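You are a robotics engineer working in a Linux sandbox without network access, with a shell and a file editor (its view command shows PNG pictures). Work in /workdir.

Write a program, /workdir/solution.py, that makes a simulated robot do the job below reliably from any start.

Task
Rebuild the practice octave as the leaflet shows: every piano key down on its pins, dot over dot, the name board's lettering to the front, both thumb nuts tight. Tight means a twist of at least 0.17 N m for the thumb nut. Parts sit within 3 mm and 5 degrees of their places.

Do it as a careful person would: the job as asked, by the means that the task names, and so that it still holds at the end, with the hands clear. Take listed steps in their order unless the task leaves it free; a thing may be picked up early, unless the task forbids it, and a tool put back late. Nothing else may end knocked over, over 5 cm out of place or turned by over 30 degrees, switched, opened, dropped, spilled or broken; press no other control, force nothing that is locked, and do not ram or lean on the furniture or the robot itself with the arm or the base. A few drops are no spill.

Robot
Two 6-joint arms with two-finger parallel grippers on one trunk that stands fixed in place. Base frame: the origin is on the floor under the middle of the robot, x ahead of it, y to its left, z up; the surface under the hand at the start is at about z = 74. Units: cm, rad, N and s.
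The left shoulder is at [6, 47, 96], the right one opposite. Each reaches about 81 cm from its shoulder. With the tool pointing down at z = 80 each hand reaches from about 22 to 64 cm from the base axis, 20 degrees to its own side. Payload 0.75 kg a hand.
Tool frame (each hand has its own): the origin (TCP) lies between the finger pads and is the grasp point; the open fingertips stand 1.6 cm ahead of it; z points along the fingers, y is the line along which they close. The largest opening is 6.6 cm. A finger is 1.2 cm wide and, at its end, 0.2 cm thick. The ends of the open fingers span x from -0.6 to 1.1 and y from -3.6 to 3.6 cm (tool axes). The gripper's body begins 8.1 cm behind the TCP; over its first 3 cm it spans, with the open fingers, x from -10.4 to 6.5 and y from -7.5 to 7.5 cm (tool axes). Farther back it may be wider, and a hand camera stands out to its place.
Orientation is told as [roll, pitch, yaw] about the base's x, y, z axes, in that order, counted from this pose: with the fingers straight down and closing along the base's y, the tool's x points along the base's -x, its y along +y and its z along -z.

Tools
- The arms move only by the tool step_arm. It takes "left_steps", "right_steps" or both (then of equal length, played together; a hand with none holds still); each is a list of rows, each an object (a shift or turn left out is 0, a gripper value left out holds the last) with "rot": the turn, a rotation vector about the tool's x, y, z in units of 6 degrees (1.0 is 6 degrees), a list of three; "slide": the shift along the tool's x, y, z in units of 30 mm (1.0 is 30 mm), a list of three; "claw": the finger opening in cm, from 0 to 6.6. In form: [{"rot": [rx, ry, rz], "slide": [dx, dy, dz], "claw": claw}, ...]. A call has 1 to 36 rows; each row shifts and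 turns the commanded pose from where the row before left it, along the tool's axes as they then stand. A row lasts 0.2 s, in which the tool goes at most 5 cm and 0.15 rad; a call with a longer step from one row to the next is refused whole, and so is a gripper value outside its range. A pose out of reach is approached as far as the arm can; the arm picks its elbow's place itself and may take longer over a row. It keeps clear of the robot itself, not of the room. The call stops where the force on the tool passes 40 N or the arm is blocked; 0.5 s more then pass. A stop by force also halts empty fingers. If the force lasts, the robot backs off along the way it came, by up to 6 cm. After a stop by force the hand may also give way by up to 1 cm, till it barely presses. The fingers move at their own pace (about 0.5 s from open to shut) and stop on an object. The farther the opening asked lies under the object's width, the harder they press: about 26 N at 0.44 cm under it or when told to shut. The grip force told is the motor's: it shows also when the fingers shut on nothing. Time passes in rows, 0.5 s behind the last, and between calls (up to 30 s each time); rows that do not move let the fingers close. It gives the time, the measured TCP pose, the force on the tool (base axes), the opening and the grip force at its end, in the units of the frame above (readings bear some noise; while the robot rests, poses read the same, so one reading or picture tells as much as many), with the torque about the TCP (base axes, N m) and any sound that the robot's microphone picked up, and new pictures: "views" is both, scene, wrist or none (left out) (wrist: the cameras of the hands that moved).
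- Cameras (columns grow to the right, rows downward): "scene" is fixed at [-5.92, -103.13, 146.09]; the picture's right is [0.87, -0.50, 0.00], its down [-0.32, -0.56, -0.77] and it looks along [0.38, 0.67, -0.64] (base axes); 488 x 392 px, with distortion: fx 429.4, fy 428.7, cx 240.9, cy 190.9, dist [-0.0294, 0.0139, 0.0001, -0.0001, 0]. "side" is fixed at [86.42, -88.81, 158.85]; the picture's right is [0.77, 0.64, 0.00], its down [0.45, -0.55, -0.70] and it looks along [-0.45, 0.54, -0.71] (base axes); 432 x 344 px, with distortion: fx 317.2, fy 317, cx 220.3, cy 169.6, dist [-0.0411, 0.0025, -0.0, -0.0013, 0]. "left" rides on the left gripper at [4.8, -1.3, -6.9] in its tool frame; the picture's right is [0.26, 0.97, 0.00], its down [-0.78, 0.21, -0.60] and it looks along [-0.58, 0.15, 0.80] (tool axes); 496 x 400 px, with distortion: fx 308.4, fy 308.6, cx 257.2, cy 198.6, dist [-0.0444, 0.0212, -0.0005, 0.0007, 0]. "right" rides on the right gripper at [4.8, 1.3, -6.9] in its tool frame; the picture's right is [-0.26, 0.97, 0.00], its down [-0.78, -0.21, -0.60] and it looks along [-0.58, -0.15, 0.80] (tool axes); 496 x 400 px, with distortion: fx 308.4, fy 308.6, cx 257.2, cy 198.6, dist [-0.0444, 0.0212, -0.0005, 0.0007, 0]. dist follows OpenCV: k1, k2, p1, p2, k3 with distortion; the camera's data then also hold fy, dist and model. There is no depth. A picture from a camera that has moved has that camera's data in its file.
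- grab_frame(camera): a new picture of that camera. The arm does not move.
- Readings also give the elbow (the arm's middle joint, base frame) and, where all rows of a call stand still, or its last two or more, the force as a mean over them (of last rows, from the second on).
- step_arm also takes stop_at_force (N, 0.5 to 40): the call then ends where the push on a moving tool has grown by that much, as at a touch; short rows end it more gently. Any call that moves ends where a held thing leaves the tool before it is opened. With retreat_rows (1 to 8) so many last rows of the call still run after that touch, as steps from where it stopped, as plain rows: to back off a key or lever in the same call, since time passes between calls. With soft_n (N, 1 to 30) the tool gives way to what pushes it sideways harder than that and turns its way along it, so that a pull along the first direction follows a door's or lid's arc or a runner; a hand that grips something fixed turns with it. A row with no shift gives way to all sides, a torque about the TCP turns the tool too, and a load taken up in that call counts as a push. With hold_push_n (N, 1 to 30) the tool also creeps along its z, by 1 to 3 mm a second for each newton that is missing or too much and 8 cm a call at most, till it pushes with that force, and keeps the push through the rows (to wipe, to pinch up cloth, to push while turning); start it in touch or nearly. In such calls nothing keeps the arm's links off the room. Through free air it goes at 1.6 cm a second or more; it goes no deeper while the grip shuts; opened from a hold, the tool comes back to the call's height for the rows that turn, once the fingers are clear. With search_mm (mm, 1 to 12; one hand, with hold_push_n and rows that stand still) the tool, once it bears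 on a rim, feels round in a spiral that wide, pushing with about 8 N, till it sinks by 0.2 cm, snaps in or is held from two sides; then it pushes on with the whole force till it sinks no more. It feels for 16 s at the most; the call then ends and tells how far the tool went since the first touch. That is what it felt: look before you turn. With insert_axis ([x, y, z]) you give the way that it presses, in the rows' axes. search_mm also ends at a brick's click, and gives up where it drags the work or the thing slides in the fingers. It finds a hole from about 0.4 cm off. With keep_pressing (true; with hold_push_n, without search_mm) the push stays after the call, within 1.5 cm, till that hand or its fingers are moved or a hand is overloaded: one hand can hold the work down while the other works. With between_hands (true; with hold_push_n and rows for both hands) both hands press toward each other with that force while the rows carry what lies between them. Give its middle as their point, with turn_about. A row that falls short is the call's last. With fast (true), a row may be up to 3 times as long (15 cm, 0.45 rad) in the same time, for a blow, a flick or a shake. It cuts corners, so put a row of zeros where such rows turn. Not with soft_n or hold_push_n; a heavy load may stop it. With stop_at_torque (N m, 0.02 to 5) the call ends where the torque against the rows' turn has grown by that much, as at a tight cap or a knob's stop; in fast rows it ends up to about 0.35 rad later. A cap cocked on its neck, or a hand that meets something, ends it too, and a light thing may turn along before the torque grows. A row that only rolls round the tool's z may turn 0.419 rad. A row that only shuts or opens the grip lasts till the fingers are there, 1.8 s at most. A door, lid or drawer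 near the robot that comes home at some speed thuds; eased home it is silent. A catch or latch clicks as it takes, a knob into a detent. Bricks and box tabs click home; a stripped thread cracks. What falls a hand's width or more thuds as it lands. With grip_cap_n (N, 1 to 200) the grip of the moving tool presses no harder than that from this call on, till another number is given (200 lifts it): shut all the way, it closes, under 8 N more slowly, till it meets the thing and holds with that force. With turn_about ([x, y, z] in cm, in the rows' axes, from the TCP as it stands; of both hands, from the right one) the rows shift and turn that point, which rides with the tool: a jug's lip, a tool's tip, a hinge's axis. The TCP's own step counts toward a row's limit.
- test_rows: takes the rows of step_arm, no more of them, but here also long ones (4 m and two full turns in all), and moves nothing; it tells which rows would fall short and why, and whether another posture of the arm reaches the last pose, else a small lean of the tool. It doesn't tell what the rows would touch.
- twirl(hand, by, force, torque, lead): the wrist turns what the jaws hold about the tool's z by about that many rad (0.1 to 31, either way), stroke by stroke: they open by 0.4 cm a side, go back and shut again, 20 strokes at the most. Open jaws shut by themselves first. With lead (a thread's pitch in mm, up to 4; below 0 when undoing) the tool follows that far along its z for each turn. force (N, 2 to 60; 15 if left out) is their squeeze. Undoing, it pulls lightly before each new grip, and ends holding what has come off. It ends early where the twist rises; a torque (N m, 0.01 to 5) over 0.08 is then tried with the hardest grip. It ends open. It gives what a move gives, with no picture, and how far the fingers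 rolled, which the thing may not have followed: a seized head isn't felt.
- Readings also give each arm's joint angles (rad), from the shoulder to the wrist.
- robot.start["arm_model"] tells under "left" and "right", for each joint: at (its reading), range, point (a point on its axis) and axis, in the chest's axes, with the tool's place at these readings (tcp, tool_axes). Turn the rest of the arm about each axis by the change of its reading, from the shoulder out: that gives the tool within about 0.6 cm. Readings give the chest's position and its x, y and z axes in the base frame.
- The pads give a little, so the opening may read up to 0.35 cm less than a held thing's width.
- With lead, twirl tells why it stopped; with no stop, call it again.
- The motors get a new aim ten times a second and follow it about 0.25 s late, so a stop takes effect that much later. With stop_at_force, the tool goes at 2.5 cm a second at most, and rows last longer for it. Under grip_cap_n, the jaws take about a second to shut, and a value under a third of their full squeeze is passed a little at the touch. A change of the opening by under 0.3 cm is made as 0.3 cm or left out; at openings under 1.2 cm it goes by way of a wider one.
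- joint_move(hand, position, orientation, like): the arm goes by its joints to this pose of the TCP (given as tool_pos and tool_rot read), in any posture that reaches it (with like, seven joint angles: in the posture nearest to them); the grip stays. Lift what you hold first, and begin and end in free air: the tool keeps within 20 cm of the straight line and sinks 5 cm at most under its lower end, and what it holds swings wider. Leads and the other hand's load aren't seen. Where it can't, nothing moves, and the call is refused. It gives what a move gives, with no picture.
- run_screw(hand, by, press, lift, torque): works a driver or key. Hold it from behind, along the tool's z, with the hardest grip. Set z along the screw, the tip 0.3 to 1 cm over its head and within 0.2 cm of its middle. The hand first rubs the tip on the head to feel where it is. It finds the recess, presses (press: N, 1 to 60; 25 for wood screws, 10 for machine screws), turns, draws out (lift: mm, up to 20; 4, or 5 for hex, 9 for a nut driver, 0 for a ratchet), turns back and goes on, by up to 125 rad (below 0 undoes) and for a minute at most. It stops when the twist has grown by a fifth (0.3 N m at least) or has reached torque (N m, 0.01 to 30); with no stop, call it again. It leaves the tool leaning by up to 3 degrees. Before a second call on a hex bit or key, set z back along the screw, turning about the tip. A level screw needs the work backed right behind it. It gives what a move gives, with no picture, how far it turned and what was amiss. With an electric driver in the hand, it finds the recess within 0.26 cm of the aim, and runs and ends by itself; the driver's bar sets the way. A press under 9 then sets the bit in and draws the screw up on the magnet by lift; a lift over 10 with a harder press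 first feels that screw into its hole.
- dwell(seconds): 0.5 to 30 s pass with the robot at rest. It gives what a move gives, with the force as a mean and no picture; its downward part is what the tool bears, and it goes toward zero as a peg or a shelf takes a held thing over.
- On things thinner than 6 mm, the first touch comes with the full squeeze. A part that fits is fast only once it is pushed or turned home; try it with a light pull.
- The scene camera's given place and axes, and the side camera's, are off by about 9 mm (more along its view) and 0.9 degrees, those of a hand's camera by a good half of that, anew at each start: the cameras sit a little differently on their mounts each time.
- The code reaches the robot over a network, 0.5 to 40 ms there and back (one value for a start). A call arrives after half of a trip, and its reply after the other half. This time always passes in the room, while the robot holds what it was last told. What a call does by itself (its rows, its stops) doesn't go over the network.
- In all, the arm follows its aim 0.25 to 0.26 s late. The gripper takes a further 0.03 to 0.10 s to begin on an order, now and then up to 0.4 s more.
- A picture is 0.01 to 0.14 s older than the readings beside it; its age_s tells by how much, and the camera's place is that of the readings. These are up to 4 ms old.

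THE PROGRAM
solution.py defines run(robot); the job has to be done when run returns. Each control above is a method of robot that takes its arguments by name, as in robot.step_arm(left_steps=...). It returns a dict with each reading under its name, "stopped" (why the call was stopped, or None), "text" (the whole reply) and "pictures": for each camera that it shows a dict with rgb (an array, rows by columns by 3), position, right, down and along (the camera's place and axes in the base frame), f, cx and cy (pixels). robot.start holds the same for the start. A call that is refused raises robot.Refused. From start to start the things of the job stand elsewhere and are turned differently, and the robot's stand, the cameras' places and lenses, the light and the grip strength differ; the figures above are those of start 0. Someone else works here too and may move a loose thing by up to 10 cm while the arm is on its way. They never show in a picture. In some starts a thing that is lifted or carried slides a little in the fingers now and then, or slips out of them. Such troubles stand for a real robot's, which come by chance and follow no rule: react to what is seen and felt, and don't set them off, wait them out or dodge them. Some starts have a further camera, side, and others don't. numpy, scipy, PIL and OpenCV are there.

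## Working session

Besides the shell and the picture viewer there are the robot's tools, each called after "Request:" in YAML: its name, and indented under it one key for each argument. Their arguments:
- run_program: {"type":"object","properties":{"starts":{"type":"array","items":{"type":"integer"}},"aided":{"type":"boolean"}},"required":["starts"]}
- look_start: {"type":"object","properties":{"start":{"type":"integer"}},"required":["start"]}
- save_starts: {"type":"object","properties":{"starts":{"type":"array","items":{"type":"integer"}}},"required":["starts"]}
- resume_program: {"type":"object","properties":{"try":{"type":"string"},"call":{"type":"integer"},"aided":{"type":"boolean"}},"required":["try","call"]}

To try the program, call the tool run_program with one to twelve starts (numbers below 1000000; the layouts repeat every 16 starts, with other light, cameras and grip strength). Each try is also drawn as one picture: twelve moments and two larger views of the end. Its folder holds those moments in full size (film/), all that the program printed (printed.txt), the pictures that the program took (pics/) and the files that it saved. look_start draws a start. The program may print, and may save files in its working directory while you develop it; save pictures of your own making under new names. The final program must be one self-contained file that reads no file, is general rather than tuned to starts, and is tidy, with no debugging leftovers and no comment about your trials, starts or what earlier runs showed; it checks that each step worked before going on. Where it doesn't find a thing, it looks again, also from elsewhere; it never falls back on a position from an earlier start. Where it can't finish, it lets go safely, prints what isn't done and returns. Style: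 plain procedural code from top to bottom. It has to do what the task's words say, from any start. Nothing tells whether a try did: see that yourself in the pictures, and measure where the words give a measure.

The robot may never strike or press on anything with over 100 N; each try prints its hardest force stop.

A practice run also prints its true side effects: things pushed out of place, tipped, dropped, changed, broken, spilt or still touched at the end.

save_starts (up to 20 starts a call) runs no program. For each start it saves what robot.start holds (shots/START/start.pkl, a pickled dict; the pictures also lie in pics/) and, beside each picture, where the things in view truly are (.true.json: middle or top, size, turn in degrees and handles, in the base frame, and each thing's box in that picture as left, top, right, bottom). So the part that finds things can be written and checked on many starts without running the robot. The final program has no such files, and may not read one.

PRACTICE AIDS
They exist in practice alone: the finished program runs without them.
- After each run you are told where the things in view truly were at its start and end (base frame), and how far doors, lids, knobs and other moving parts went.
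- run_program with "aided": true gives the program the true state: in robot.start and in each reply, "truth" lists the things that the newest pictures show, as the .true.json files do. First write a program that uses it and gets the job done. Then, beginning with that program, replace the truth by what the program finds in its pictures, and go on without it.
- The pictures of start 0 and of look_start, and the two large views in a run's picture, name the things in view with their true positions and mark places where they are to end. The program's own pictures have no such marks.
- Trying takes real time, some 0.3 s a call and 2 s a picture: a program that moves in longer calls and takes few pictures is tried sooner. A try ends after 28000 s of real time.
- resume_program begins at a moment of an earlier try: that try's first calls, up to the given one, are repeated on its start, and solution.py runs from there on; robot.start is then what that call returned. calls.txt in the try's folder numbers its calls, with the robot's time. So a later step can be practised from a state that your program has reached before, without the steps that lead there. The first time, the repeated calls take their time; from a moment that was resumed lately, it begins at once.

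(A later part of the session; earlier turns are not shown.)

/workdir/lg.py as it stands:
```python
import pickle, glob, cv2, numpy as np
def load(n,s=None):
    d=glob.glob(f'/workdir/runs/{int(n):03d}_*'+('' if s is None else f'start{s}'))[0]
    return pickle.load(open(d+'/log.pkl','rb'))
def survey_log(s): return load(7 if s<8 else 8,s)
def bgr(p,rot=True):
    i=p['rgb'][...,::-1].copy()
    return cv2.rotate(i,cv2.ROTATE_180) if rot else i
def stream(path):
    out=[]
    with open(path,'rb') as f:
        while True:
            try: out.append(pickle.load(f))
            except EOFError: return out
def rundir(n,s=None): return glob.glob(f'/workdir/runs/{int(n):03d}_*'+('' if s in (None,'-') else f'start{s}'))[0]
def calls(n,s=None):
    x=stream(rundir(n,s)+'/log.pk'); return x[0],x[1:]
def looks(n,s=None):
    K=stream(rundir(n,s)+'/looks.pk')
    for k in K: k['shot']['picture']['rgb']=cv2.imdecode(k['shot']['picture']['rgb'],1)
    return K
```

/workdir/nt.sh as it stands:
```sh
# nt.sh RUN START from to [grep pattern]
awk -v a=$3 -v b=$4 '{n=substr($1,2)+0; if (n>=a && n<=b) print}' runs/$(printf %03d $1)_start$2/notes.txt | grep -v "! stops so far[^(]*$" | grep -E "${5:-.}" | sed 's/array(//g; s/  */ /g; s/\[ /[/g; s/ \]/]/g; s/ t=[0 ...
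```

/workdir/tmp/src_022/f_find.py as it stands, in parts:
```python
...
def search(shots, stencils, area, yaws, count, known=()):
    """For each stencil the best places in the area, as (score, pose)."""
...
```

View /workdir/tmp/a.png

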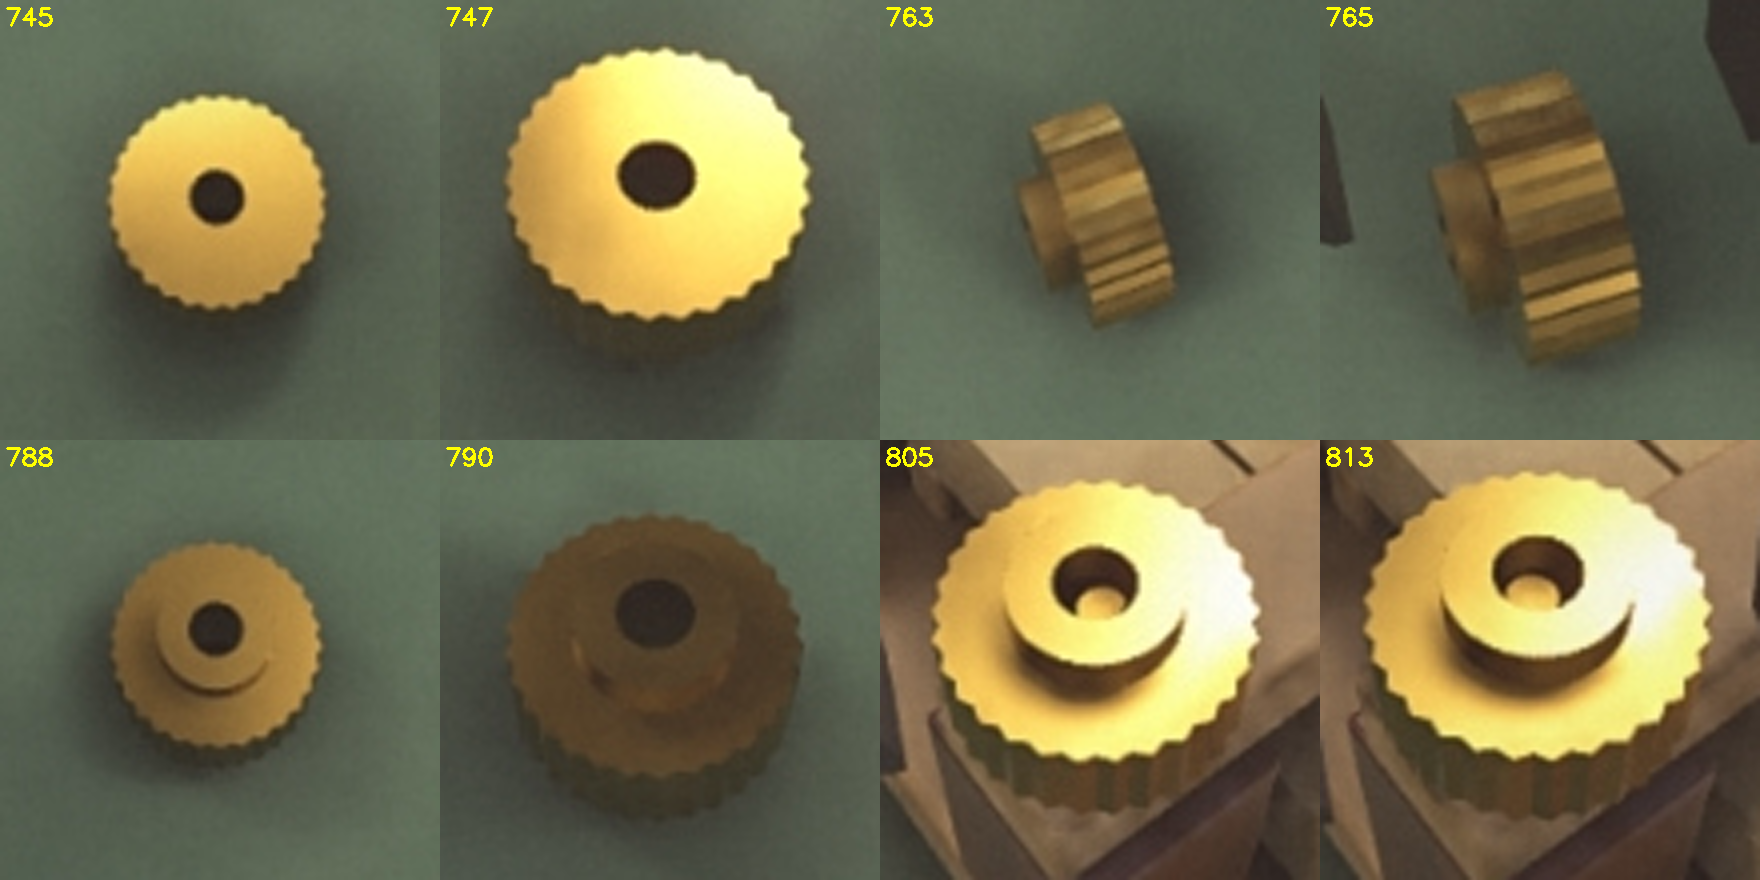

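```bash
cd /workdir && grep -h -E "\] tight" runs/019_*/notes.txt runs/021_*/notes.txt runs/022_*/notes.txt | sed 's/ t=[0-9]*//' | cut -c1-150; W=130 ./nt.sh 22 72 770 850 "nut \[|turned|tight|!" | sed 's/\] \[.*\]$/]/' | cut -c1-110
```

```text
[749] tight [0.22, 0.28, 0.3, 0.31, 0.35, 0.39] 2.22
[841] tight [0.16, 0.31, 0.42, 0.43] 2.22
[687] tight [0.17, 0.23, 0.3, 0.32, 0.31, 0.27, 0.29, 0.26, 0.17, 0.14, -0.03, 0.24, 0.23, 0.35] 1.63
[779] tight [0.22, 0.27, 0.31, 0.32, 0.4] 2.24
[708] tight [0.2, 0.29, 0.32, 0.35] 2.24
[789] tight [0.37, 0.41] 2.24
[842] tight [0.18, 0.26, 0.31, 0.35, 0.3, 0.27, 0.25, 0.27, 0.24, 0.2, 0.21, 0.03, 0.12, 0.01] 2.28
[931] tight [0.23, 0.21, 0.18, 0.2, 0.25, 0.08, 0.17, 0.02, -0.04, 0.0, 0.0, 0.09, 0.25, 0.28] 1.75
[662] tight [0.32, 0.36] 2.21
[752] tight [0.18, 0.31, 0.29, 0.4, 0.27, 0.37] 2.24
[723] tight [0.2, 0.32, 0.38] 2.22
[658] tight [0.19, 0.29, 0.36, 0.39] 2.22
[740] tight [0.2, 0.19, 0.28, 0.39, 0.31, 0.41] 2.22
[760] tight [0.26, 0.33, 0.31, 0.27, 0.29, 0.25, 0.22, 0.22, 0.06, 0.13, 0.06, 0.08, 0.17, 0.17] 2.21
[845] tight [0.31, 0.26, 0.29, 0.32, 0.27, 0.3, 0.1, 0.13, 0.01, 0.09, 0.04, 0.14, 0.12, 0.18] 1.99
[771] turned 2.34 [-9.2, -9.4, -2.9]
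[774] nut [0.026 -0.015 0.58 0.003 0.006 -0.] 0.49 0.43 137.0 0.48 [0.065 -0.065 -0.04 0. -0.004 0.003]
[778] turned 2.34 [2.4, 1.3, 0.0]
[781] nut [0.033 -0.014 0.532 0.002 0.007 -0.] 0.51 0.47 144.0 0.49 [0.021 -0.037 -0.06 0.002 -0.002 0.002]
[787] turned 2.34 [-7.0, -6.7, -3.3]
[790] nut [0.029 -0.012 0.453 0.003 0.006 -0.] 0.52 0.48 141.0 0.49 [0.06 -0.088 -0.056 0.001 -0.004 0.003]
[793] turned 2.34 [6.1, 5.7, 3.3]
[796] nut [0.026 -0.01 0.357 0.003 0.005 -0.] 0.5 0.44 141.0 0.48 [0.068 -0.064 -0.044 0.001 -0.003 0.003]
[800] turned 2.34 [-2.5, -1.6, -1.0]
[803] nut [0.03 -0.011 0.293 0.004 0.007 -0.] 0.51 0.45 140.0 0.46 [0.081 -0.081 -0.046 0.001 -0.004 0.003]
[806] turned 2.34 [-14.2, -13.4, 0.1]
[809] nut [0.022 -0.009 0.2 0.003 0.007 -0.] 0.49 0.44 138.0 0.45 [0.062 -0.086 -0.046 -0. -0.003 0.003]
[815] turned 2.34 [10.7, 10.1, 0.7]
[818] nut [0.032 -0.004 0.158 0.001 0.006 0.] 0.53 0.47 145.0 0.47 [0.01 -0.047 -0.063 0.002 -0.001 0.001]
[822] turned 2.35 [1.0, 0.7, 0.2]
[825] nut [0.041 -0.014 0.072 0.001 0.005 -0.] 0.54 0.49 144.0 0.47 [0.017 -0.09 -0.035 -0. -0.001 0.002]
[828] ! stopped in row 26 (right hand): the torque grew by the amount asked; the commanded pose is now the mea
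[828] turned 1.18 [-1.9, -0.9, -0.4]
[842] tight [0.18, 0.26, 0.31, 0.35, 0.3, 0.27, 0.25, 0.27, 0.24, 0.2, 0.21, 0.03, 0.12, 0.01] 2.28
```

```bash
cd /workdir && cat mock.py
```

```text
# mock.py LAYOUT SEED "events" [file] : my own rough stand-in for the robot (kinematic; only falls are simulated), to catch slips in the code. Output in runs/900_start<SEED>
# events: dict(fitted=N parts already on the frame, drop={grasp no: calls later}, slide={grasp no: (calls later, along, pitch)}, put={part no: pose}, fall={part no: pose})
import sys, os, runpy, mujoco
from dev import *
from lg import calls
layout, seed = int(sys.argv[1]), int(sys.argv[2]); EV = eval(sys.argv[3]) if len(sys.argv) > 3 else {}
rng = np.random.default_rng(seed)
def render(bodies, pic, up):
    H, W = 400, 496; f = pic['f']
    u, v = (np.arange(W) - pic['cx']) / f, (np.arange(H) - pic['cy']) / pic['fy']
    depth = np.full((H, W), 999., np.float32); img = np.zeros((H, W, 3), np.float32) + (150, 160, 130)
    for form, a in bodies:
        C = apply(a, form.corners); P = form.planes @ inverse(a)
        for c, p, paint in zip(C, P, form.paint):
            if c[:, 2].max() < 0.1: continue
            if c[:, 2].min() < 0.1: i0, i1, j0, j1 = 0, H, 0, W
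            else:
                o = c[:, :2] / c[:, 2:]; j0, j1 = np.searchsorted(u, (o[:, 0].min(), o[:, 0].max())); i0, i1 = np.searchsorted(v, (o[:, 1].min(), o[:, 1].max()))
            if i0 >= i1 or j0 >= j1: continue
            p = np.unique(p, axis=0).astype(np.float32)
            s = p[:, 0, None, None] * u[None, None, j0:j1].astype(np.float32) + p[:, 1, None, None] * v[None, i0:i1, None].astype(np.float32) + p[:, 2, None, None]
            d = -p[:, 3, None, None] / np.where(np.abs(s) < 1e-9, 1e-9, s)
            e = np.where(s < 0, d, -np.inf); en = e.max(0)
            hit = (en > 0) & (en < np.where(s >= 0, d, np.inf).min(0)) & (en < depth[i0:i1, j0:j1])
            if not hit.any(): continue
            L = LOG_PAINTS[paint]; col = np.exp(L - (0.29 * (1 - np.clip(p[:, :3] @ up, 0, 1)) * (L.mean() - 3.3))[:, None]) - 15
            depth[i0:i1, j0:j1][hit] = en[hit]; img[i0:i1, j0:j1][hit] = col[e[:, hit].argmax(0)]
    return np.clip(cv2.GaussianBlur(img, (0, 0), 0.8) + rng.normal(0, 2, img.shape), 0, 255).astype(np.uint8)
def fall(part, others, velocity=np.zeros(6)):
    assets, k = [], [0]
    def geoms(t, a):
        out = ''
        for s in t.solids:
            if np.ptp(s.points[:, 2]) < 0.1: continue
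            pts = s.points.copy()
            if t.kind != 'fixed': pts[:, 2] = np.where(np.abs(pts[:, 2] - SHADE) < 1e-6, 0, pts[:, 2])
            k[0] += 1; assets.append(f'<mesh name="m{k[0]}" vertex="{" ".join(map(str, (apply(a, pts) / 100).ravel()))}"/>'); out += f'<geom type="mesh" mesh="m{k[0]}" density="600" friction=".5 .003 .0001"/>'
        return out
    world = ''.join(geoms(t, t.pose) for t in others if norm(t.pose[:2, 3] - part.pose[:2, 3]) < 50 or t.kind == 'fixed')
    q = Rotation.from_matrix(part.pose[:3, :3]).as_quat()[[3, 0, 1, 2]]
    body = f'<body pos="{" ".join(map(str, part.pose[:3, 3] / 100))}" quat="{" ".join(map(str, q))}"><freejoint/>{geoms(part, np.eye(4))}</body>'
    m = mujoco.MjModel.from_xml_string(f'<mujoco><option timestep=".0005"/><default><geom solref=".003 1"/></default><asset>{"".join(assets)}</asset><worldbody><geom type="plane" size="3 3 1" pos="0 0 .74" friction=".5 .003 .0001"/>{world}{body}</worldbody></mujoco>')
    d = mujoco.MjData(m); d.qvel[:] = velocity
    mujoco.mj_step(m, d, 4000)
    part.pose = pose(d.qpos[:3] * 100, Rotation.from_quat(d.qpos[3:][[1, 2, 3, 0]]).as_matrix())
def inside(t, pts):
    own = apply(inverse(t.pose), pts); P = t.form.planes
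    return (P[..., :3] @ own.T + P[..., 3:]).max(1).min(0)
class Mock:
    class Refused(Exception): pass
    def __init__(s):
        s.start = calls(18, 33)[0]; s.t = 0; s.n = 0; s.grasps = 0; s.due = None
        home, poses = pickle.load(open('/workdir/tmp/layouts.pkl', 'rb'))[layout]
        s.parts = make_parts(); s.frame = make_part('frame', 'fixed', frame_solids()); s.frame.pose = shifted(home, EV.get('shift', (0, 0, 0))); s.platform = make_platform()
        for n, (p, o) in enumerate(zip(s.parts, poses)):
            p.pose = o; p.h = None
            if p.kind == 'name': p.form = shape(p.solids + [box((x, x + .15), (.5, .515), (1.6, 2.3), 'brass') for x in np.arange(-4, 4, .45)])
            if n < EV.get('fitted', 0): p.pose, p.base = s.frame.pose @ p.place, s.frame
        s.things = [s.frame, s.platform, *s.parts]
        for n, a in EV.get('put', {}).items(): s.parts[n].pose = a
        s.scenery = [(shape([box((0, 90), (-95, 70), (70, 74), 'table'), box((80, 81), (-35, 5), (74, 104), 'white')]), np.eye(4))]
        s.arms = {}
        for side in ('left', 'right'):
            a = make_arm(s.start, side); r = s.start[side + '_tool_rot']; a.read = hand_pose(s.start[side + '_tool_pos'], r[2], r[1], r[0]); a.q = joints_for(a, a.read)[0]
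            a.aim = tool_poses(a, a.q - sag(a.q[None]))[0]; a.off = rng.normal(0, 1, 6) * OFFSET_SPREAD * .8; a.opening = 6.6; a.force = np.zeros(3); a.moment = np.zeros(3); a.pic = s.start['pictures'][side]
            a.told = inverse(a.read) @ campose(a.pic); a.mount = a.told @ twist(rng.normal(0, 1, 6) * np.repeat([.25, .006], 3)); a.pose = tool_poses(a, a.q[None] + a.off)[0]; s.arms[side] = a
        s.warned = set()
    def say(s, *a): print(f'   <mock {s.n}>', *a, flush=True)
    def truth(s): return [dict(name=p.name, pose=p.pose) for p in s.parts]
    def reply(s, stopped=None, shoot=()):
        r = {'stopped': stopped, 'text': stopped or 'time_s', 'time_s': s.t, 'pictures': {}, 'truth': s.truth()}
        for side, a in s.arms.items():
            read = tool_poses(a, a.q[None])[0]
            r.update({side + '_tool_pos': read[:3, 3].round(2), side + '_tool_rot': Rotation.from_matrix(read[:3, :3] @ DOWN).as_euler('xyz').round(3), side + '_grip_width': a.opening, side + '_contact_force': a.force, side + '_moment': a.moment})
            if side in shoot:
                told, cam = read @ a.told, a.pose @ a.mount; pic = dict(a.pic, position=told[:3, 3], right=told[:3, 0], down=told[:3, 1], along=told[:3, 2], dist=np.zeros(5))
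                bodies = [(t.form, t.pose) for t in s.things if in_view(t.form, inverse(cam) @ t.pose)] + s.scenery + [(shape(finger_solids(b.opening)), b.pose) for b in s.arms.values()]
                pic['rgb'] = render([(f, inverse(cam) @ b) for f, b in bodies], pic, cam[2, :3]); r['pictures'][side] = pic
        return r
    def seat(s, p):
        for q in s.parts:
            if q.kind == p.kind and (q.name == p.name):
                for yaw in (0, np.pi)[:1 + (p.kind in ('strip', 'rail', 'name'))]:
                    place = q.place @ flat_pose(0, 0, 0, yaw); e = gap(s.frame.pose @ place, p.pose)
                    if norm(e[:2]) < .3 and e[2] < p.entry - .4 and (p.kind == 'nut' and abs(p.pose[2, 2]) > .99 or norm(e[3:]) < .06): return place
    def release(s, a, velocity=np.zeros(6)):
        p, a.held = a.held, None
        if p is s.frame or any(b.held is p for b in s.arms.values()): return
        place = s.seat(p)
        if place is not None:
            p.base, p.at = s.frame, place; p.h = (THREAD_START if p.h is None else p.h) if p.kind == 'nut' else None
            p.pose = s.frame.pose @ shifted(place, Z * (p.h or 0))
        else:
            before = p.pose; p.base = p.h = None; fall(p, [t for t in s.things if t is not p], velocity); e = gap(before, p.pose)
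            if norm(e[:3]) > .5 or norm(e[3:]) > .1: s.say(p.name, 'fell', e, 'up', p.pose[2, :3])
    def claw(s, a, w):
        if a.held and w > a.opening + .1: s.release(a)
        if a.held: return
        if w < a.opening:
            ys = np.arange(-a.opening / 2, a.opening / 2, .02); pts = apply(a.pose, np.array([(x, y, z) for x, z in ((.3, 1.45), (0, 1.45), (.6, 1.45), (.3, 1.0)) for y in ys]))
            for t in [*s.parts, s.frame]:
                hit = (inside(t, pts) < 0).reshape(4, -1).any(0)
                if hit.any() and np.ptp(ys[hit]) > w:
                    grip = inverse(a.pose) @ t.pose
                    if t is not s.frame and not (t.kind == 'nut' and t.base):
                        normal = max((sg * grip[:3, k] for k in range(3) for sg in (1, -1)), key=lambda n: n[1])
                        if t.kind == 'nut' and abs(grip[1, 2]) < .7: normal = Y - grip[:3, 2] * grip[1, 2]; normal /= norm(normal)
                        grip = pose(Z * 1.3, turn(np.cross(normal, Y))) @ pose(-Z * 1.3 - Y * ys[hit].mean()) @ grip; t.pose = a.pose @ grip
                        hit = (inside(t, pts) < 0).reshape(4, -1).any(0)
                    a.held, a.grip, a.opening = t, grip, np.ptp(ys[hit]) - .07; s.grasps += t is not s.frame
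                    if s.grasps in EV.get('drop', {}): s.due = (s.n + EV['drop'][s.grasps], a, None)
                    if s.grasps in EV.get('slide', {}): s.due = (s.n + EV['slide'][s.grasps][0], a, EV['slide'][s.grasps][1:])
                    return
        a.opening = w
    def step_arm(s, left_steps=(), right_steps=(), views=None, stop_at_torque=None):
        s.n += 1; s.t += .7; side = 'left' if left_steps else 'right'; a = s.arms[side]; rows = left_steps or right_steps; stopped = None
        assert 0 < len(rows) <= 36
        for k, row in enumerate(rows):
            slide, rot = np.array(row.get('slide', (0, 0, 0))) * 3., np.array(row.get('rot', (0, 0, 0))) * np.radians(6)
            if norm(slide) > 5 or norm(rot) > .15 or not 0 <= row.get('claw', 1) <= 6.6: raise s.Refused('row too long')
            s.t += .2; a.aim = a.aim @ twist(np.r_[slide, rot]); q = joints_for(a, a.aim)[0]; q += sag(q[None])[0]
            if (q < JOINT_LOW - .1).any() or (q > JOINT_HIGH + .14).any(): s.say('joint limit', side, q)
            band = FRICTION + .63 * np.abs(sag(q[None])[0]) * (np.arange(6) == 1); before = a.pose
            a.q = np.clip(a.q, q - band, q + band); a.pose = tool_poses(a, a.q[None] + a.off)[0]; p = a.held; a.moment = np.zeros(3)
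            if p is s.frame:
                p.pose = shifted(p.pose, (a.pose - before)[:3, 3] * [1, 1, 0])
            elif p:
                p.pose = a.pose @ a.grip; place = s.seat(p) if p.kind == 'nut' else None
                if place is not None:
                    p.h = np.clip((THREAD_START if p.h is None else p.h) - untwist(inverse(before) @ a.pose)[5] * .1 / 2 / np.pi, 0, THREAD_START)
                    if p.h == 0:
                        a.moment = Z * .35
                        if stop_at_torque: stopped = 'torque'; a.aim = tool_poses(a, a.q[None])[0]; break
            if 'claw' in row: s.claw(a, row['claw'])
            if s.due and s.due[1] is a and a.held and s.n >= s.due[0] and k >= len(rows) // 2:
                if s.due[2] is None: s.say('DROP', a.held.name, a.held.pose[:3, 3]); s.release(a, np.r_[(a.pose - before)[:3, 3] / 20, rng.normal(0, EV.get('spin', 1), 3)]); a.opening = 0.
                else: s.say('SLIDE', a.held.name); a.grip = slid(a.grip, *s.due[2]); a.held.pose = a.pose @ a.grip
                s.due = None
            pts = apply(a.pose, hand_points(a.opening)); load = a.held and a.held is not s.frame and apply(a.held.pose, part_points(a.held))
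            for t in s.things:
                if t is not a.held and (s.n, t.name) not in s.warned and (t.kind == 'fixed' or norm(t.pose[:3, 3] - a.pose[:3, 3]) < 32):
                    d = inside(t, pts).min(); dl = inside(t, load).min() if a.held and a.held is not s.frame and s.seat(a.held) is None else 0
                    if d < -.05 and t.kind == 'rail' and not t.base and a.opening > 6: t.pose = shifted(t.pose, (a.pose - before)[:3, 3] * [1, 1, 0]); continue
                    if t.kind in KEYS and t.base and a.held and a.held.kind == 'strip' or t.kind in KEYS and t.base and s.parts[15].base and norm(a.pose[:3, 3] - s.parts[15].pose[:3, 3]) < 5: continue
                    if min(d, dl) < -.2: s.warned.add((s.n, t.name)); s.say('hit', t.name, round(d, 2), round(dl, 2))
            if pts[:, 2].min() < TABLE - .15: s.say('hit table', pts[:, 2].min())
        return s.reply(stopped, [side] if views else [])
robot = Mock()
for n, a in EV.get('fall', {}).items():
    p = robot.parts[n]; p.pose = a; p.base = None; fall(p, [t for t in robot.things if t is not p], np.r_[0, 0, 0, rng.normal(0, EV.get('spin', 1), 3)]); robot.say(p.name, 'lies at', p.pose[:3, 3], 'up', p.pose[2, :3])
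if __name__ == '__main__':
    out = f'/workdir/runs/900_start{seed}'; os.system(f'rm -rf {out}; mkdir -p {out}'); os.chdir(out); t = time.time()
    G = runpy.run_path(sys.argv[4] if len(sys.argv) > 4 else '/workdir/solution.py'); G = G['run'].__globals__
    if EV.get('fitted'):
        make = G['make_parts']; cal = G['calibrate']
        def calibrate(bench):
            on = [p for p in robot.parts if p.base]; things = robot.things; robot.things = [t for t in things if t not in on]
            shots = cal(bench); robot.things = things
            for p in bench.parts[:EV['fitted']]: p.base, p.done, p.pose = bench.frame, True, bench.frame.pose @ p.place
            return shots
        G['calibrate'] = calibrate
    G['run'](robot)
    print('mock: placed', sum(p.base is not None for p in robot.parts), 'nuts', [p.h for p in robot.parts[-2:]], 'calls', robot.n, 'real', round(time.time() - t))
```

```bash
cd /workdir && W=190 ./nt.sh 22 77 490 560 | grep -v checkpoint; echo; W=190 ./nt.sh 22 74 515 535 | grep -v checkpoint
```

```text
[492] checked 0.47 0.41 111.0 [-0.008 -0.018 -0.112 -0.008 -0.015 -0.005] [-0.205 -0.019] [28.359 -3.529 74. 0. -0. -0.016] [0.021 0.054 0.25 -0.003 0. 0.002]
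[492] == cheek block right 2.85 -0.75 0 True
[495] sight cheek block right 0.61 0.19 85.0 [0.095 0.022 -0. -0. -0. -0.005] [0.005 0.028 -0.02 -0. 0. 0.001]
[498] sight cheek block right 0.45 0.14 124.0 [0.169 0.118 -0. -0. -0. 0.005] [-0. 0.055 -0.039 -0.001 0. 0.002]
[501] SETBACK the hand met something
[502] == cheek block right 3.08 -0.75 0 True
[504] sight cheek block right 0.61 0.33 94.0 [-0.017 -0.062 -0. -0. -0. -0.005] [0.016 0.045 -0.005 -0.001 0.001 0.003]
[506] sight cheek block right 0.49 0.28 100.0 [-0.029 0.033 0. -0. 0. 0.004] [-0.008 -0.016 0.006 -0.002 0. 0.]
[508] gripped 2.34 [0.032 0.071 -0.057 -0.002 0.003 0.002]
[510] inspect 0.33 0.29 136.0 0.0 0.0 [-0.032 0.006 0.033 -0.001 0.002 -0.005] [0. 0. 0. 0. 0. 0.]
[512] inspect 0.44 0.26 138.0 0.46 85.0 [0.099 -0.003 0.016 0.001 0.007 -0.006] [-0.095 -0.03 0.112 -0.001 0. -0.]
[515] set down [0.04 0.106 0.053 0.005 0. 0.002] 0.2
[517] == cheek block right 0.0 0 0 False
[519] sight cheek block right 0.69 0.74 76.0 [-0.093 0.023 -0. 0. 0. -0.001] [0.091 0.169 0.134 0. -0.001 0.003]
[523] sight cheek block right 0.68 0.7 147.0 [-0.043 -0.028 -0. -0. 0. -0.002] [-0.023 0.167 0.139 -0. 0.002 0.003]
[526] gripped 2.34 [-0.031 -0.026 0.051 0.001 0.001 -0.003]
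[528] inspect 0.6 0.6 156.0 0.3 128.0 [-0.018 0.01 0.02 -0.005 0.019 -0.] [0.028 0.162 0.131 0.001 0.002 0.003]
[530] inspect 0.55 0.55 133.0 0.51 627.0 [-0.067 0.04 0.041 0.002 -0.008 0.004] [0.096 0.218 0.151 0.001 0. -0.001]
[533] inspect 0.5 0.51 150.0 0.52 548.0 [0.017 0.028 0.01 0. 0.001 0.001] [0.064 0.232 0.117 0. 0.001 -0.004]
[535] inspect 0.39 0.37 155.0 0.5 584.0 [0.115 -0.007 -0.097 0.001 -0.001 0.002] [0.046 0.232 0.129 0.002 0.002 -0.003]
[535] hover [0.063 0.03 1.369 0.001 0.002 0.004] -0.5
[536] down [0.036 -0.008 0.533 -0.003 -0.001 0.003] [1.2, 0.0, 1.2]
[537] down [0.071 -0.006 0.096 -0.004 -0.001 0.003] [1.1, 0.4, -0.5]
[538] inspect 0.4 0.4 155.0 0.44 580.0 [0.068 -0.035 -0.125 0. -0.003 0.005] [0.067 0.262 0.11 0.002 -0. -0.005]
[538] threaded [0.146 -0.075 0.005 -0.008 -0.004 0.007] [1.3, 0.0, -0.7]
[542] checked 0.4 0.4 122.0 [-0.013 0.066 -0.036 0.018 -0.011 0.005] [-0.101 0.03] [28.293 -3.512 74. 0. -0. -0.018] [0.078 0.074 0.113 0.001 -0. -0.003]
[542] == front strip left 0.45 0.15 0 False
[545] sight front strip left 0.29 0.28 151.0 [-0.067 0.03 0. -0. 0. 0.01] [-0.086 0.016 -0.045 -0. -0.003 -0.]
[548] sight front strip left 0.43 0.43 194.0 [0.065 -0.621 0. -0. 0. -0.006] [-0.163 -0.127 0.352 -0. -0. -0.]
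[551] gripped 0.98 [0.141 -0.045 0.192 -0.001 -0.004 -0.]
[553] inspect 0.44 0.0 108.0 0.0 0.0 [-0. 0.061 -0.176 -0.003 0.001 0.006] [0.006 0.019 -0.033 -0. -0. 0.]
[556] inspect 0.45 0.0 116.0 0.46 1105.0 [-0. -0.089 0.002 -0.002 -0.001 -0.007] [0.287 -0.016 0.012 0.001 0. 0.007]
[557] helper 0.53 0.13 80.0 0.54 804.0 [-0.089 0.008 -0.189 -0.001 0.004 0.001] [-0.015 0.245 0.218 0.008 0. -0.002]
[557] slip [-0.204 0.034 0.528 -0.005 -0.005 0.002]
[557] SETBACK the front strip has slid in the hand

[515] inspect 0.51 0.41 138.0 0.38 541.0 [-0.113 0.045 -0.026 -0. 0.015 -0.005] [-0.106 0.144 0.058 0.001 0.004 -0.005]
[515] threaded [-0.234 0.078 0.28 0.001 0.015 0.002] [-10.0, -2.4, 11.0]
[519] checked 0.42 0.4 140.0 [-0.025 0.037 -0.046 -0.001 -0.011 0.003] [-0.113 0.02] [25.15 -17.032 74. 0. 0. -0.008] [0.083 0.003 0.024 -0.001 -0.001 -0.003]
[519] == front strip left 1.35 0.45 0 False
[522] sight front strip left 0.31 0.32 169.0 [0.118 0.065 0. 0. 0. -0.002] [0.084 0.01 0.059 -0. 0. 0.001]
[524] sight front strip left 0.3 0.0 209.0 [0.198 -0.017 0. 0. 0. 0.006] [-0.031 -0.066 0.345 0.001 -0.002 -0.002]
[526] gripped 0.97 [0.029 -0.033 0.087 -0.001 -0.005 -0.002]
[528] inspect 0.44 0.0 95.0 0.0 0.0 [0. -0.013 -0.321 0.008 -0.001 -0.004] [0.105 0.007 0.021 -0. 0.001 -0.]
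[531] inspect 0.37 0.0 95.0 0.34 1282.0 [-0. -0.014 -0.024 0.002 0. -0.001] [-0.187 -0.015 0.094 0.008 0.001 0.003]
[532] helper 0.6 0.47 101.0 0.58 975.0 [0.082 -0.004 -0.042 0. 0.002 0.003] [0.056 0.102 0.165 0. 0. 0.]
[532] slip [-0.313 -0.045 0.378 -0.006 0.001 -0.002]
[532] SETBACK the front strip has slid in the hand
```

```bash
cd /workdir && python lk.py 22 77 "[545,548,553]" 1.2 3; for s in 72 73 74 75 77 78; do echo == $s; W=150 ./nt.sh 22 $s 0 2000 | grep -A4 "== front strip" | grep -E "sight|inspect|gripped" | head -12 | cut -d' ' -f1,2,6-30; done
```

```text
== 72
[554] sight 0.46 0.47 175.0 [-0.023 0.076 -0. -0. 0. -0.001] [0.187 -0.072 -0.014 0. 0. 0.002]
[556] sight 0.4 0.0 209.0 [0.198 -0.005 -0. 0. 0. -0.001] [0.019 0.009 -0.002 0.002 -0.003 -0.001]
[558] gripped 0.004 -0.001 0.001 0.001]
[560] inspect 0.0 0.0 [-0. 0.043 -0.284 0.006 -0.002 -0.001] [0.114 -0.027 0.006 0.001 0.002 0.]
== 73
[488] sight 0.34 0.34 156.0 [-0.069 0.114 -0. -0. 0. -0.003] [-0.045 0.014 -0.13 0. -0. -0.]
[490] sight 0.37 0.37 206.0 [-0.041 0.065 -0. -0. 0. 0.001] [0.01 0.053 -0.171 0.001 -0. -0.001]
[492] gripped 0.007 -0.001 -0.001 0.003]
[494] inspect 0.0 0.0 [0. -0.021 -0.053 -0.002 0. -0.002] [-0.013 0.063 -0.197 -0.001 -0. 0.002]
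== 74
[522] sight 0.31 0.32 169.0 [0.118 0.065 0. 0. 0. -0.002] [0.084 0.01 0.059 -0. 0. 0.001]
[524] sight 0.3 0.0 209.0 [0.198 -0.017 0. 0. 0. 0.006] [-0.031 -0.066 0.345 0.001 -0.002 -0.002]
[526] gripped 0.087 -0.001 -0.005 -0.002]
[528] inspect 0.0 0.0 [0. -0.013 -0.321 0.008 -0.001 -0.004] [0.105 0.007 0.021 -0. 0.001 -0.]
[546] sight 0.4 0.41 147.0 [0.005 -0.015 -0. 0. -0. 0.013] [0.035 -0.195 -0.043 0. -0.001 -0.001]
[548] sight 0.3 0.3 183.0 [0.127 -0.191 0. 0. -0. -0.013] [0.012 -0.2 0.077 0.002 0. 0.002]
[550] gripped 0.025 -0.003 0.001 0.004]
[552] inspect 0.49 186.0 [0. -0.069 -0.372 -0.005 -0.001 0.004] [-0.086 -0.149 -0.076 0.004 0.001 0.004]
== 75
[451] sight 0.45 0.46 143.0 [-0.168 -0.02 -0. -0. -0. 0.004] [0.006 0.02 -0.066 0.001 -0.002 -0.001]
[454] sight 0.4 0.4 181.0 [-0.204 -0.025 -0. -0. -0. -0.] [0.008 0.084 -0.161 0. -0.002 -0.002]
[456] gripped 0.006 -0.004 0.003 -0.002]
[458] inspect 0.0 0.0 [0. 0.03 -0.032 0.001 -0. -0.001] [0. 0. 0. 0. 0. 0.]
[468] sight 0.43 0.44 141.0 [0.351 0.076 -0. 0. -0. 0.005] [0.04 0.104 0.049 -0.002 -0. 0.002]
[470] sight 0.45 0.45 183.0 [0.036 0.156 -0. 0. -0. 0.002] [-0.188 0.081 -0.018 -0. -0.001 0.]
[472] gripped -0.059 -0.001 -0.002 0.]
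[474] inspect 0.34 104.0 [0. -0.043 -0.242 0.003 -0.001 0.002] [0.019 0.099 0.052 -0.001 -0.001 0.001]
== 77
[545] sight 0.29 0.28 151.0 [-0.067 0.03 0. -0. 0. 0.01] [-0.086 0.016 -0.045 -0. -0.003 -0.]
[548] sight 0.43 0.43 194.0 [0.065 -0.621 0. -0. 0. -0.006] [-0.163 -0.127 0.352 -0. -0. -0.]
[551] gripped 0.192 -0.001 -0.004 -0.]
[553] inspect 0.0 0.0 [-0. 0.061 -0.176 -0.003 0.001 0.006] [0.006 0.019 -0.033 -0. -0. 0.]
[568] sight 0.52 0.54 139.0 [-0.651 0.038 -0. -0. 0. 0.018] [-0.044 0.217 0.014 0.001 0.002 -0.001]
[570] sight 0.44 0.43 177.0 [0.036 0.01 -0. 0. 0. 0.002] [0.021 0.227 -0.025 -0.002 0.001 -0.001]
[572] gripped 0.089 -0.001 -0.001 0.003]
[574] inspect 0.37 149.0 [0. 0.02 -0.166 -0.001 -0.001 -0.001] [-0.021 0.24 -0.019 0.001 0.004 -0.001]
[638] sight 0.5 0.51 142.0 [0.044 0.133 -0. 0. 0. 0.01] [-0.074 0.223 -0.013 0.001 0.002 -0.]
[640] sight 0.44 0.42 180.0 [0.076 0.015 -0. -0. 0. -0.001] [0.008 0.211 -0.039 -0.002 0. -0.001]
[642] gripped -0.04 -0.003 -0. -0.]
[644] inspect 0.31 129.0 [0. 0.021 -0.161 -0. -0.001 -0.001] [-0.054 0.226 -0.04 0.001 0.005 -0.002]
== 78
[533] sight 0.61 0.57 105.0 [0.31 0.104 -0. -0. 0. 0.009] [0.001 -0.018 -0.058 0. -0.001 0.001]
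[535] sight 0.55 0.48 146.0 [0.133 0.25 -0. -0. -0. 0.002] [-0.089 -0.004 -0.415 0.001 0.002 0.001]
[537] gripped 0.297 0.002 -0.007 -0.005]
[539] inspect 0.0 0.0 [0.001 0.099 0.331 -0.007 -0.002 0.002] [-0.056 0.012 -0.198 -0.001 0.003 0.001]
[549] sight 0.5 0.52 144.0 [-0.125 -0.335 0. 0. 0. 0.003] [0.028 -0.057 0.008 0.001 0. 0.001]
[551] sight 0.45 0.13 181.0 [-0.283 -0.077 -0. -0. -0. 0.002] [0.003 0.024 -0.101 0. -0.001 -0.001]
[553] gripped -0.172 -0.006 0.002 -0.]
[555] inspect 0.37 67.0 [-0. 0.024 -0.01 -0.001 -0.001 -0.] [-0.002 0.002 -0.004 0. -0. 0.]
```

View /workdir/tmp/a.png

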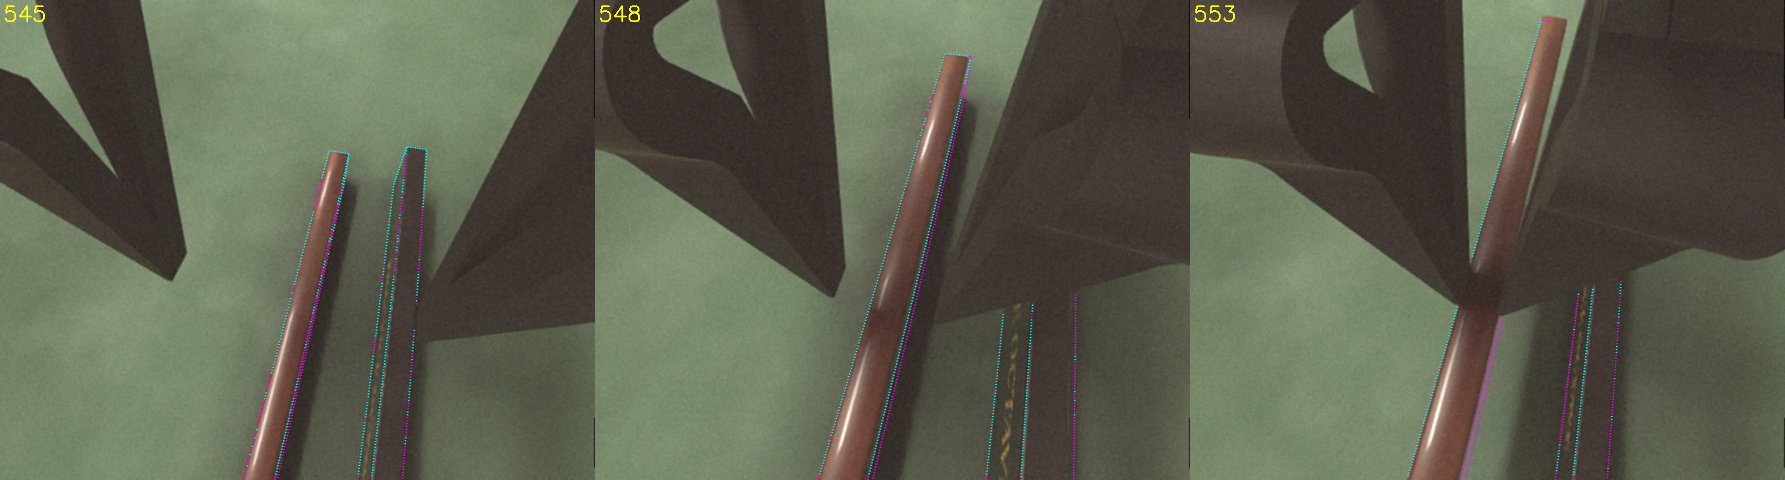

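```bash
cd /workdir && python - <<'E'
import glob,re,collections,numpy as np
D=collections.defaultdict(list); I=collections.defaultdict(list)
for f in glob.glob('runs/02[12]_*/notes.txt'):
    name=None; g=False
    for l in open(f):
        m=re.search(r'== (.*?) (left|right)',l)
        if m: name=m.group(1); name='white' if name.endswith('key') and name.split()[0] not in('black','pink') else name
        m=re.search(r'gripped ([\d.]+)',l)
        if m and name: D[name].append(float(m.group(1))); g=True
        m=re.search(r'inspect .*?\[(.*?)\]',l[10:])
        if m and g: I[name].append([float(x) for x in m.group(1).split()]); g=False
np.set_printoptions(precision=3,suppress=True)
for k,v in D.items(): print(k,len(v),np.percentile(v,[10,50,90]),np.median(I[k],0),np.std(I[k],0)[:3])
E
W=190 ./nt.sh 22 77 574 700 | grep -v checkpoint | grep -vE "^\[[0-9]*\] inspect" | cut -c1-130 | head -70
```

```text
name board 29 [0.9  0.92 3.29] [ 0.     0.001 -0.026  0.     0.     0.   ] [0.005 0.027 0.112]
front strip 33 [0.98  1.01  2.338] [ 0.    -0.002 -0.053  0.    -0.001  0.   ] [0.08  0.303 0.159]
cheek block 25 [2.294 2.31  2.346] [-0.002  0.     0.001 -0.001  0.003  0.   ] [0.094 0.027 0.097]
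white 69 [1.14 1.15 1.19] [ 0.028 -0.007 -0.088  0.001 -0.007  0.   ] [0.043 0.022 0.071]
pink key 7 [2.156 2.16  2.174] [ 0.     0.003  0.006 -0.003 -0.002  0.   ] [0.016 0.011 0.013]
black key 47 [1.12 1.14 1.16] [ 0.029  0.    -0.035  0.    -0.005  0.   ] [0.038 0.007 0.063]
rail 7 [1.68  1.69  1.714] [ 0.002  0.009  0.001 -0.001 -0.003  0.   ] [0.001 0.021 0.086]
thumb nut 19 [2.21 2.24 2.38] [0.003 0.004 0.01  0.    0.    0.   ] [0.084 0.016 0.044]
[578] helper 0.65 0.39 88.0 0.52 808.0 [0.01 0.002 0.003 -0. 0.001 0.] [0.074 -0.008 0.183 0.003 -0.001 -0.003]
[585] helper 0.33 0.33 71.0 0.56 725.0 [0.005 0.015 -0.228 -0.001 -0.029 -0.002] [-0.027 0.13 0.268 0.007 0.002 -0.003]
[586] hover [-0.003 0.033 1.755 0. -0.004 -0.002] -2.3
[587] down [0.043 -0.164 1.283 -0.006 -0.002 -0.002] [-0.4, 1.8, 0.1]
[588] down [-0.038 -0.02 0.291 -0.003 0.001 0.003] [-1.9, 1.7, -2.6]
[590] helper 0.22 0.2 84.0 0.52 741.0 [-0.013 0.011 -0.143 -0. -0.048 -0.003] [0.004 -0.003 0.117 0.004 0.001 -0.003]
[590] threaded [-0.029 0.025 0.732 0.049 -0.003 -0.013] [-1.1, 2.5, -2.3]
[593] helper 0.5 0.23 67.0 0.57 724.0 [0.03 -0.004 0.048 0. 0.048 0.004] [-0.009 0.057 0.214 0.005 0.001 -0.003]
[596] helper 0.34 0.33 79.0 0.56 722.0 [-0.258 0.011 -0.172 -0. -0.033 -0.002] [0.005 0.125 0.259 0.006 0.001 -0.003]
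[597] hover [-0.004 0.001 1.919 0. -0. 0.] -2.1
[598] down [0.018 -0.065 1.272 -0.005 -0.003 -0.002] [-2.1, 6.2, 0.1]
[599] down [-0.025 -0.37 0.804 -0.014 -0.005 0.001] [-4.2, 5.8, -2.5]
[600] down [-0.067 -0.354 0.591 -0.013 -0.001 0.] [1.2, -4.9, -0.3]
[602] helper 0.24 0.22 75.0 0.5 731.0 [-0.111 -0.003 0.037 0. 0.013 0.001] [0.021 -0.002 0.124 0.003 0.001 -0.002]
[602] threaded [0.017 -0.258 1.269 -0.026 0.007 -0.] [0.9, -5.2, -1.8]
[605] GUESSES 5 0.19 0.21
[605] helper 0.26 0.26 71.0 0.56 750.0 [0.527 0.02 -0.288 -0.001 -0.063 -0.004] [-0.019 0.044 0.166 0.004 0.001 -0.003]
[608] helper 0.29 0.26 79.0 0.55 737.0 [-0.305 0.008 -0.127 -0. -0.019 -0.001] [-0.012 0.15 0.227 0.006 0.001 -0.003]
[609] hover [0.024 -0.041 1.857 -0.002 -0.001 -0.001] 0.1
[610] down [-0.134 -0.122 1.232 0. 0.003 -0.003] [-6.0, 9.9, -0.5]
[611] down [-0.153 -0.183 0.793 -0. 0.001 -0.001] [-4.0, 4.8, 0.9]
[612] down [-0.186 -0.165 0.684 -0.001 0.002 -0.002] [-3.8, 4.7, 2.5]
[614] helper 0.24 0.22 75.0 0.5 754.0 [-0.188 -0.004 0.055 0. 0.008 0.001] [0.012 0.006 0.103 0.003 0.001 -0.003]
[614] threaded [0.066 -0.258 1.375 -0.01 0.001 -0.006] [-4.6, 6.1, 3.2]
[617] GUESSES 5 0.15 0.17
[617] helper 0.24 0.19 79.0 0.59 721.0 [0.416 0.016 -0.227 -0.001 -0.051 -0.003] [0.015 0.046 0.134 0.004 0.001 -0.003]
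[622] GUESSES 5 0.18 0.18
[622] helper 0.22 0.22 65.0 0.57 782.0 [2.046 0.006 -0.08 -0. -0.021 -0.002] [-0.027 0.104 0.226 0.005 0.001 -0.004]
[623] hover [-0.042 0.082 1.955 0.002 -0.001 -0.001] -2.0
[624] down [0.051 -0.168 1.577 -0.01 -0.004 0.002] [1.1, -2.4, 2.4]
[625] down [0.136 -0.426 1.541 -0.02 -0.006 0.002] [0.4, 0.9, 4.1]
[627] GUESSES 5 0.14 0.23
[627] helper 0.31 0.26 88.0 0.56 616.0 [-1.893 0.02 -0.268 -0.001 -0.059 -0.004] [0.005 0.076 0.101 0.005 0.001 -0.003]
[627] slip [0.538 -0.135 -0.374 -0.006 -0.239 0.001]
[627] SETBACK the front strip has slid in the hand
[634] set down [0.004 0.013 0.25 -0.002 -0.004 0.001] -1.1
[636] == front strip left 0.0 0 0 False
[638] sight front strip left 0.5 0.51 142.0 [0.044 0.133 -0. 0. 0. 0.01] [-0.074 0.223 -0.013 0.001 0.002 -0.]
[640] sight front strip left 0.44 0.42 180.0 [0.076 0.015 -0. -0. 0. -0.001] [0.008 0.211 -0.039 -0.002 0. -0.001]
[642] gripped 1.01 [0.012 0.028 -0.04 -0.003 -0. -0.]
[648] helper 0.66 0.66 77.0 0.55 766.0 [-0.094 -0.011 0.187 0. 0. 0.] [0.041 0.079 0.166 0.004 0.001 -0.003]
[654] GUESSES 5 0.2 0.23
[654] helper 0.32 0.24 68.0 0.55 727.0 [0.911 0.013 -0.2 -0. -0.035 -0.002] [-0.017 0.168 0.222 0.007 0.002 -0.003]
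[658] hover [0.011 0.006 1.811 -0.001 -0.001 -0.001] -1.2
[659] down [0.044 -0.076 1.297 -0.005 -0.001 -0.001] [-4.1, 11.4, -0.8]
[660] down [0.018 -0.25 1.183 -0.01 -0. -0.002] [2.7, -4.1, 6.1]
[662] GUESSES 5 0.13 0.22
[662] helper 0.31 0.24 88.0 0.55 636.0 [-0.811 0.017 -0.242 -0.001 -0.056 -0.004] [0.002 0.093 0.094 0.004 0.001 -0.002]
[662] threaded [0.034 -0.979 1.384 0.048 0.001 -0.003] [1.6, -4.5, 5.4]
[665] helper 0.31 0.24 86.0 0.54 683.0 [0.001 0.007 -0.108 -0. -0.009 -0.] [-0.004 0.16 0.234 0.005 0. -0.003]
[668] helper 0.24 0.22 79.0 0.55 728.0 [-0.242 0.007 -0.099 -0. -0.014 -0.001] [-0.008 0.144 0.222 0.005 0.001 -0.003]
[669] hover [0.026 -0.078 2.025 -0.003 -0.004 -0.003] -0.8
[670] down [-0.062 -0.26 1.366 -0.008 -0.003 -0.001] [-2.7, 5.2, -0.4]
[671] down [-0.048 -0.353 1.108 -0.013 -0.004 -0.003] [0.7, -4.1, 5.6]
[673] helper 0.29 0.28 85.0 0.55 760.0 [0.188 0.013 -0.177 -0.001 -0.035 -0.003] [0.021 0.028 0.104 0.003 0. -0.001]
[673] threaded [-0.104 -0.083 0.986 0.025 -0.003 -0.007] [0.1, -3.7, 5.1]
[676] helper 0.38 0.38 77.0 0.56 733.0 [-0.101 0.003 -0.049 -0. 0.02 0.002] [-0.015 0.107 0.198 0.004 0.001 -0.003]
[679] GUESSES 5 0.18 0.29
[679] helper 0.36 0.36 76.0 0.57 744.0 [-0.262 0.008 -0.102 -0. 0.003 -0.001] [-0.022 0.146 0.235 0.005 0.001 -0.002]
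[680] hover [0.057 0.072 1.729 0.005 0.003 0.002] -0.9
[681] down [-0.038 -0.074 1.182 -0. 0.001 0.] [0.4, 0.6, -0.2]
[682] down [-0.013 -0.205 1.199 -0.007 -0.003 -0.001] [-0.1, -0.7, 4.8]
[684] helper 0.26 0.24 81.0 0.58 731.0 [-0.052 0.018 -0.251 -0.001 -0.054 -0.004] [0.03 0.064 0.124 0.003 -0. -0.003]
[684] threaded [0.106 -0.142 1.399 0.047 -0.001 -0.005] [-0.1, 0.0, 4.8]
[687] helper 0.28 0.28 70.0 0.57 771.0 [0.486 0.006 -0.084 -0. -0.003 -0.] [0.001 0.163 0.226 0.005 0. -0.002]
[690] helper 0.22 0.2 78.0 0.55 766.0 [-0.218 0.008 -0.124 -0. -0.015 -0.001] [0.004 0.13 0.196 0.005 0. -0.003]
[692] hover [-0.058 -0.014 1.853 -0. 0. 0.] -1.5
[693] down [0.039 -0.174 1.33 -0.012 -0.001 -0.002] [-3.4, 4.4, -1.2]
[694] down [0.056 -0.267 1.273 -0.012 -0.005 -0.003] [-1.5, -0.1, 5.7]
[696] helper 0.23 0.23 88.0 0.6 754.0 [0.176 0.017 -0.218 -0.001 -0.067 -0.005] [0.046 0.031 0.076 0.003 -0. -0.002]
```

```bash
cd /workdir && python lk.py 22 77 "[578,585,590,602]" 1.7 2
```

```text
(no output)
```

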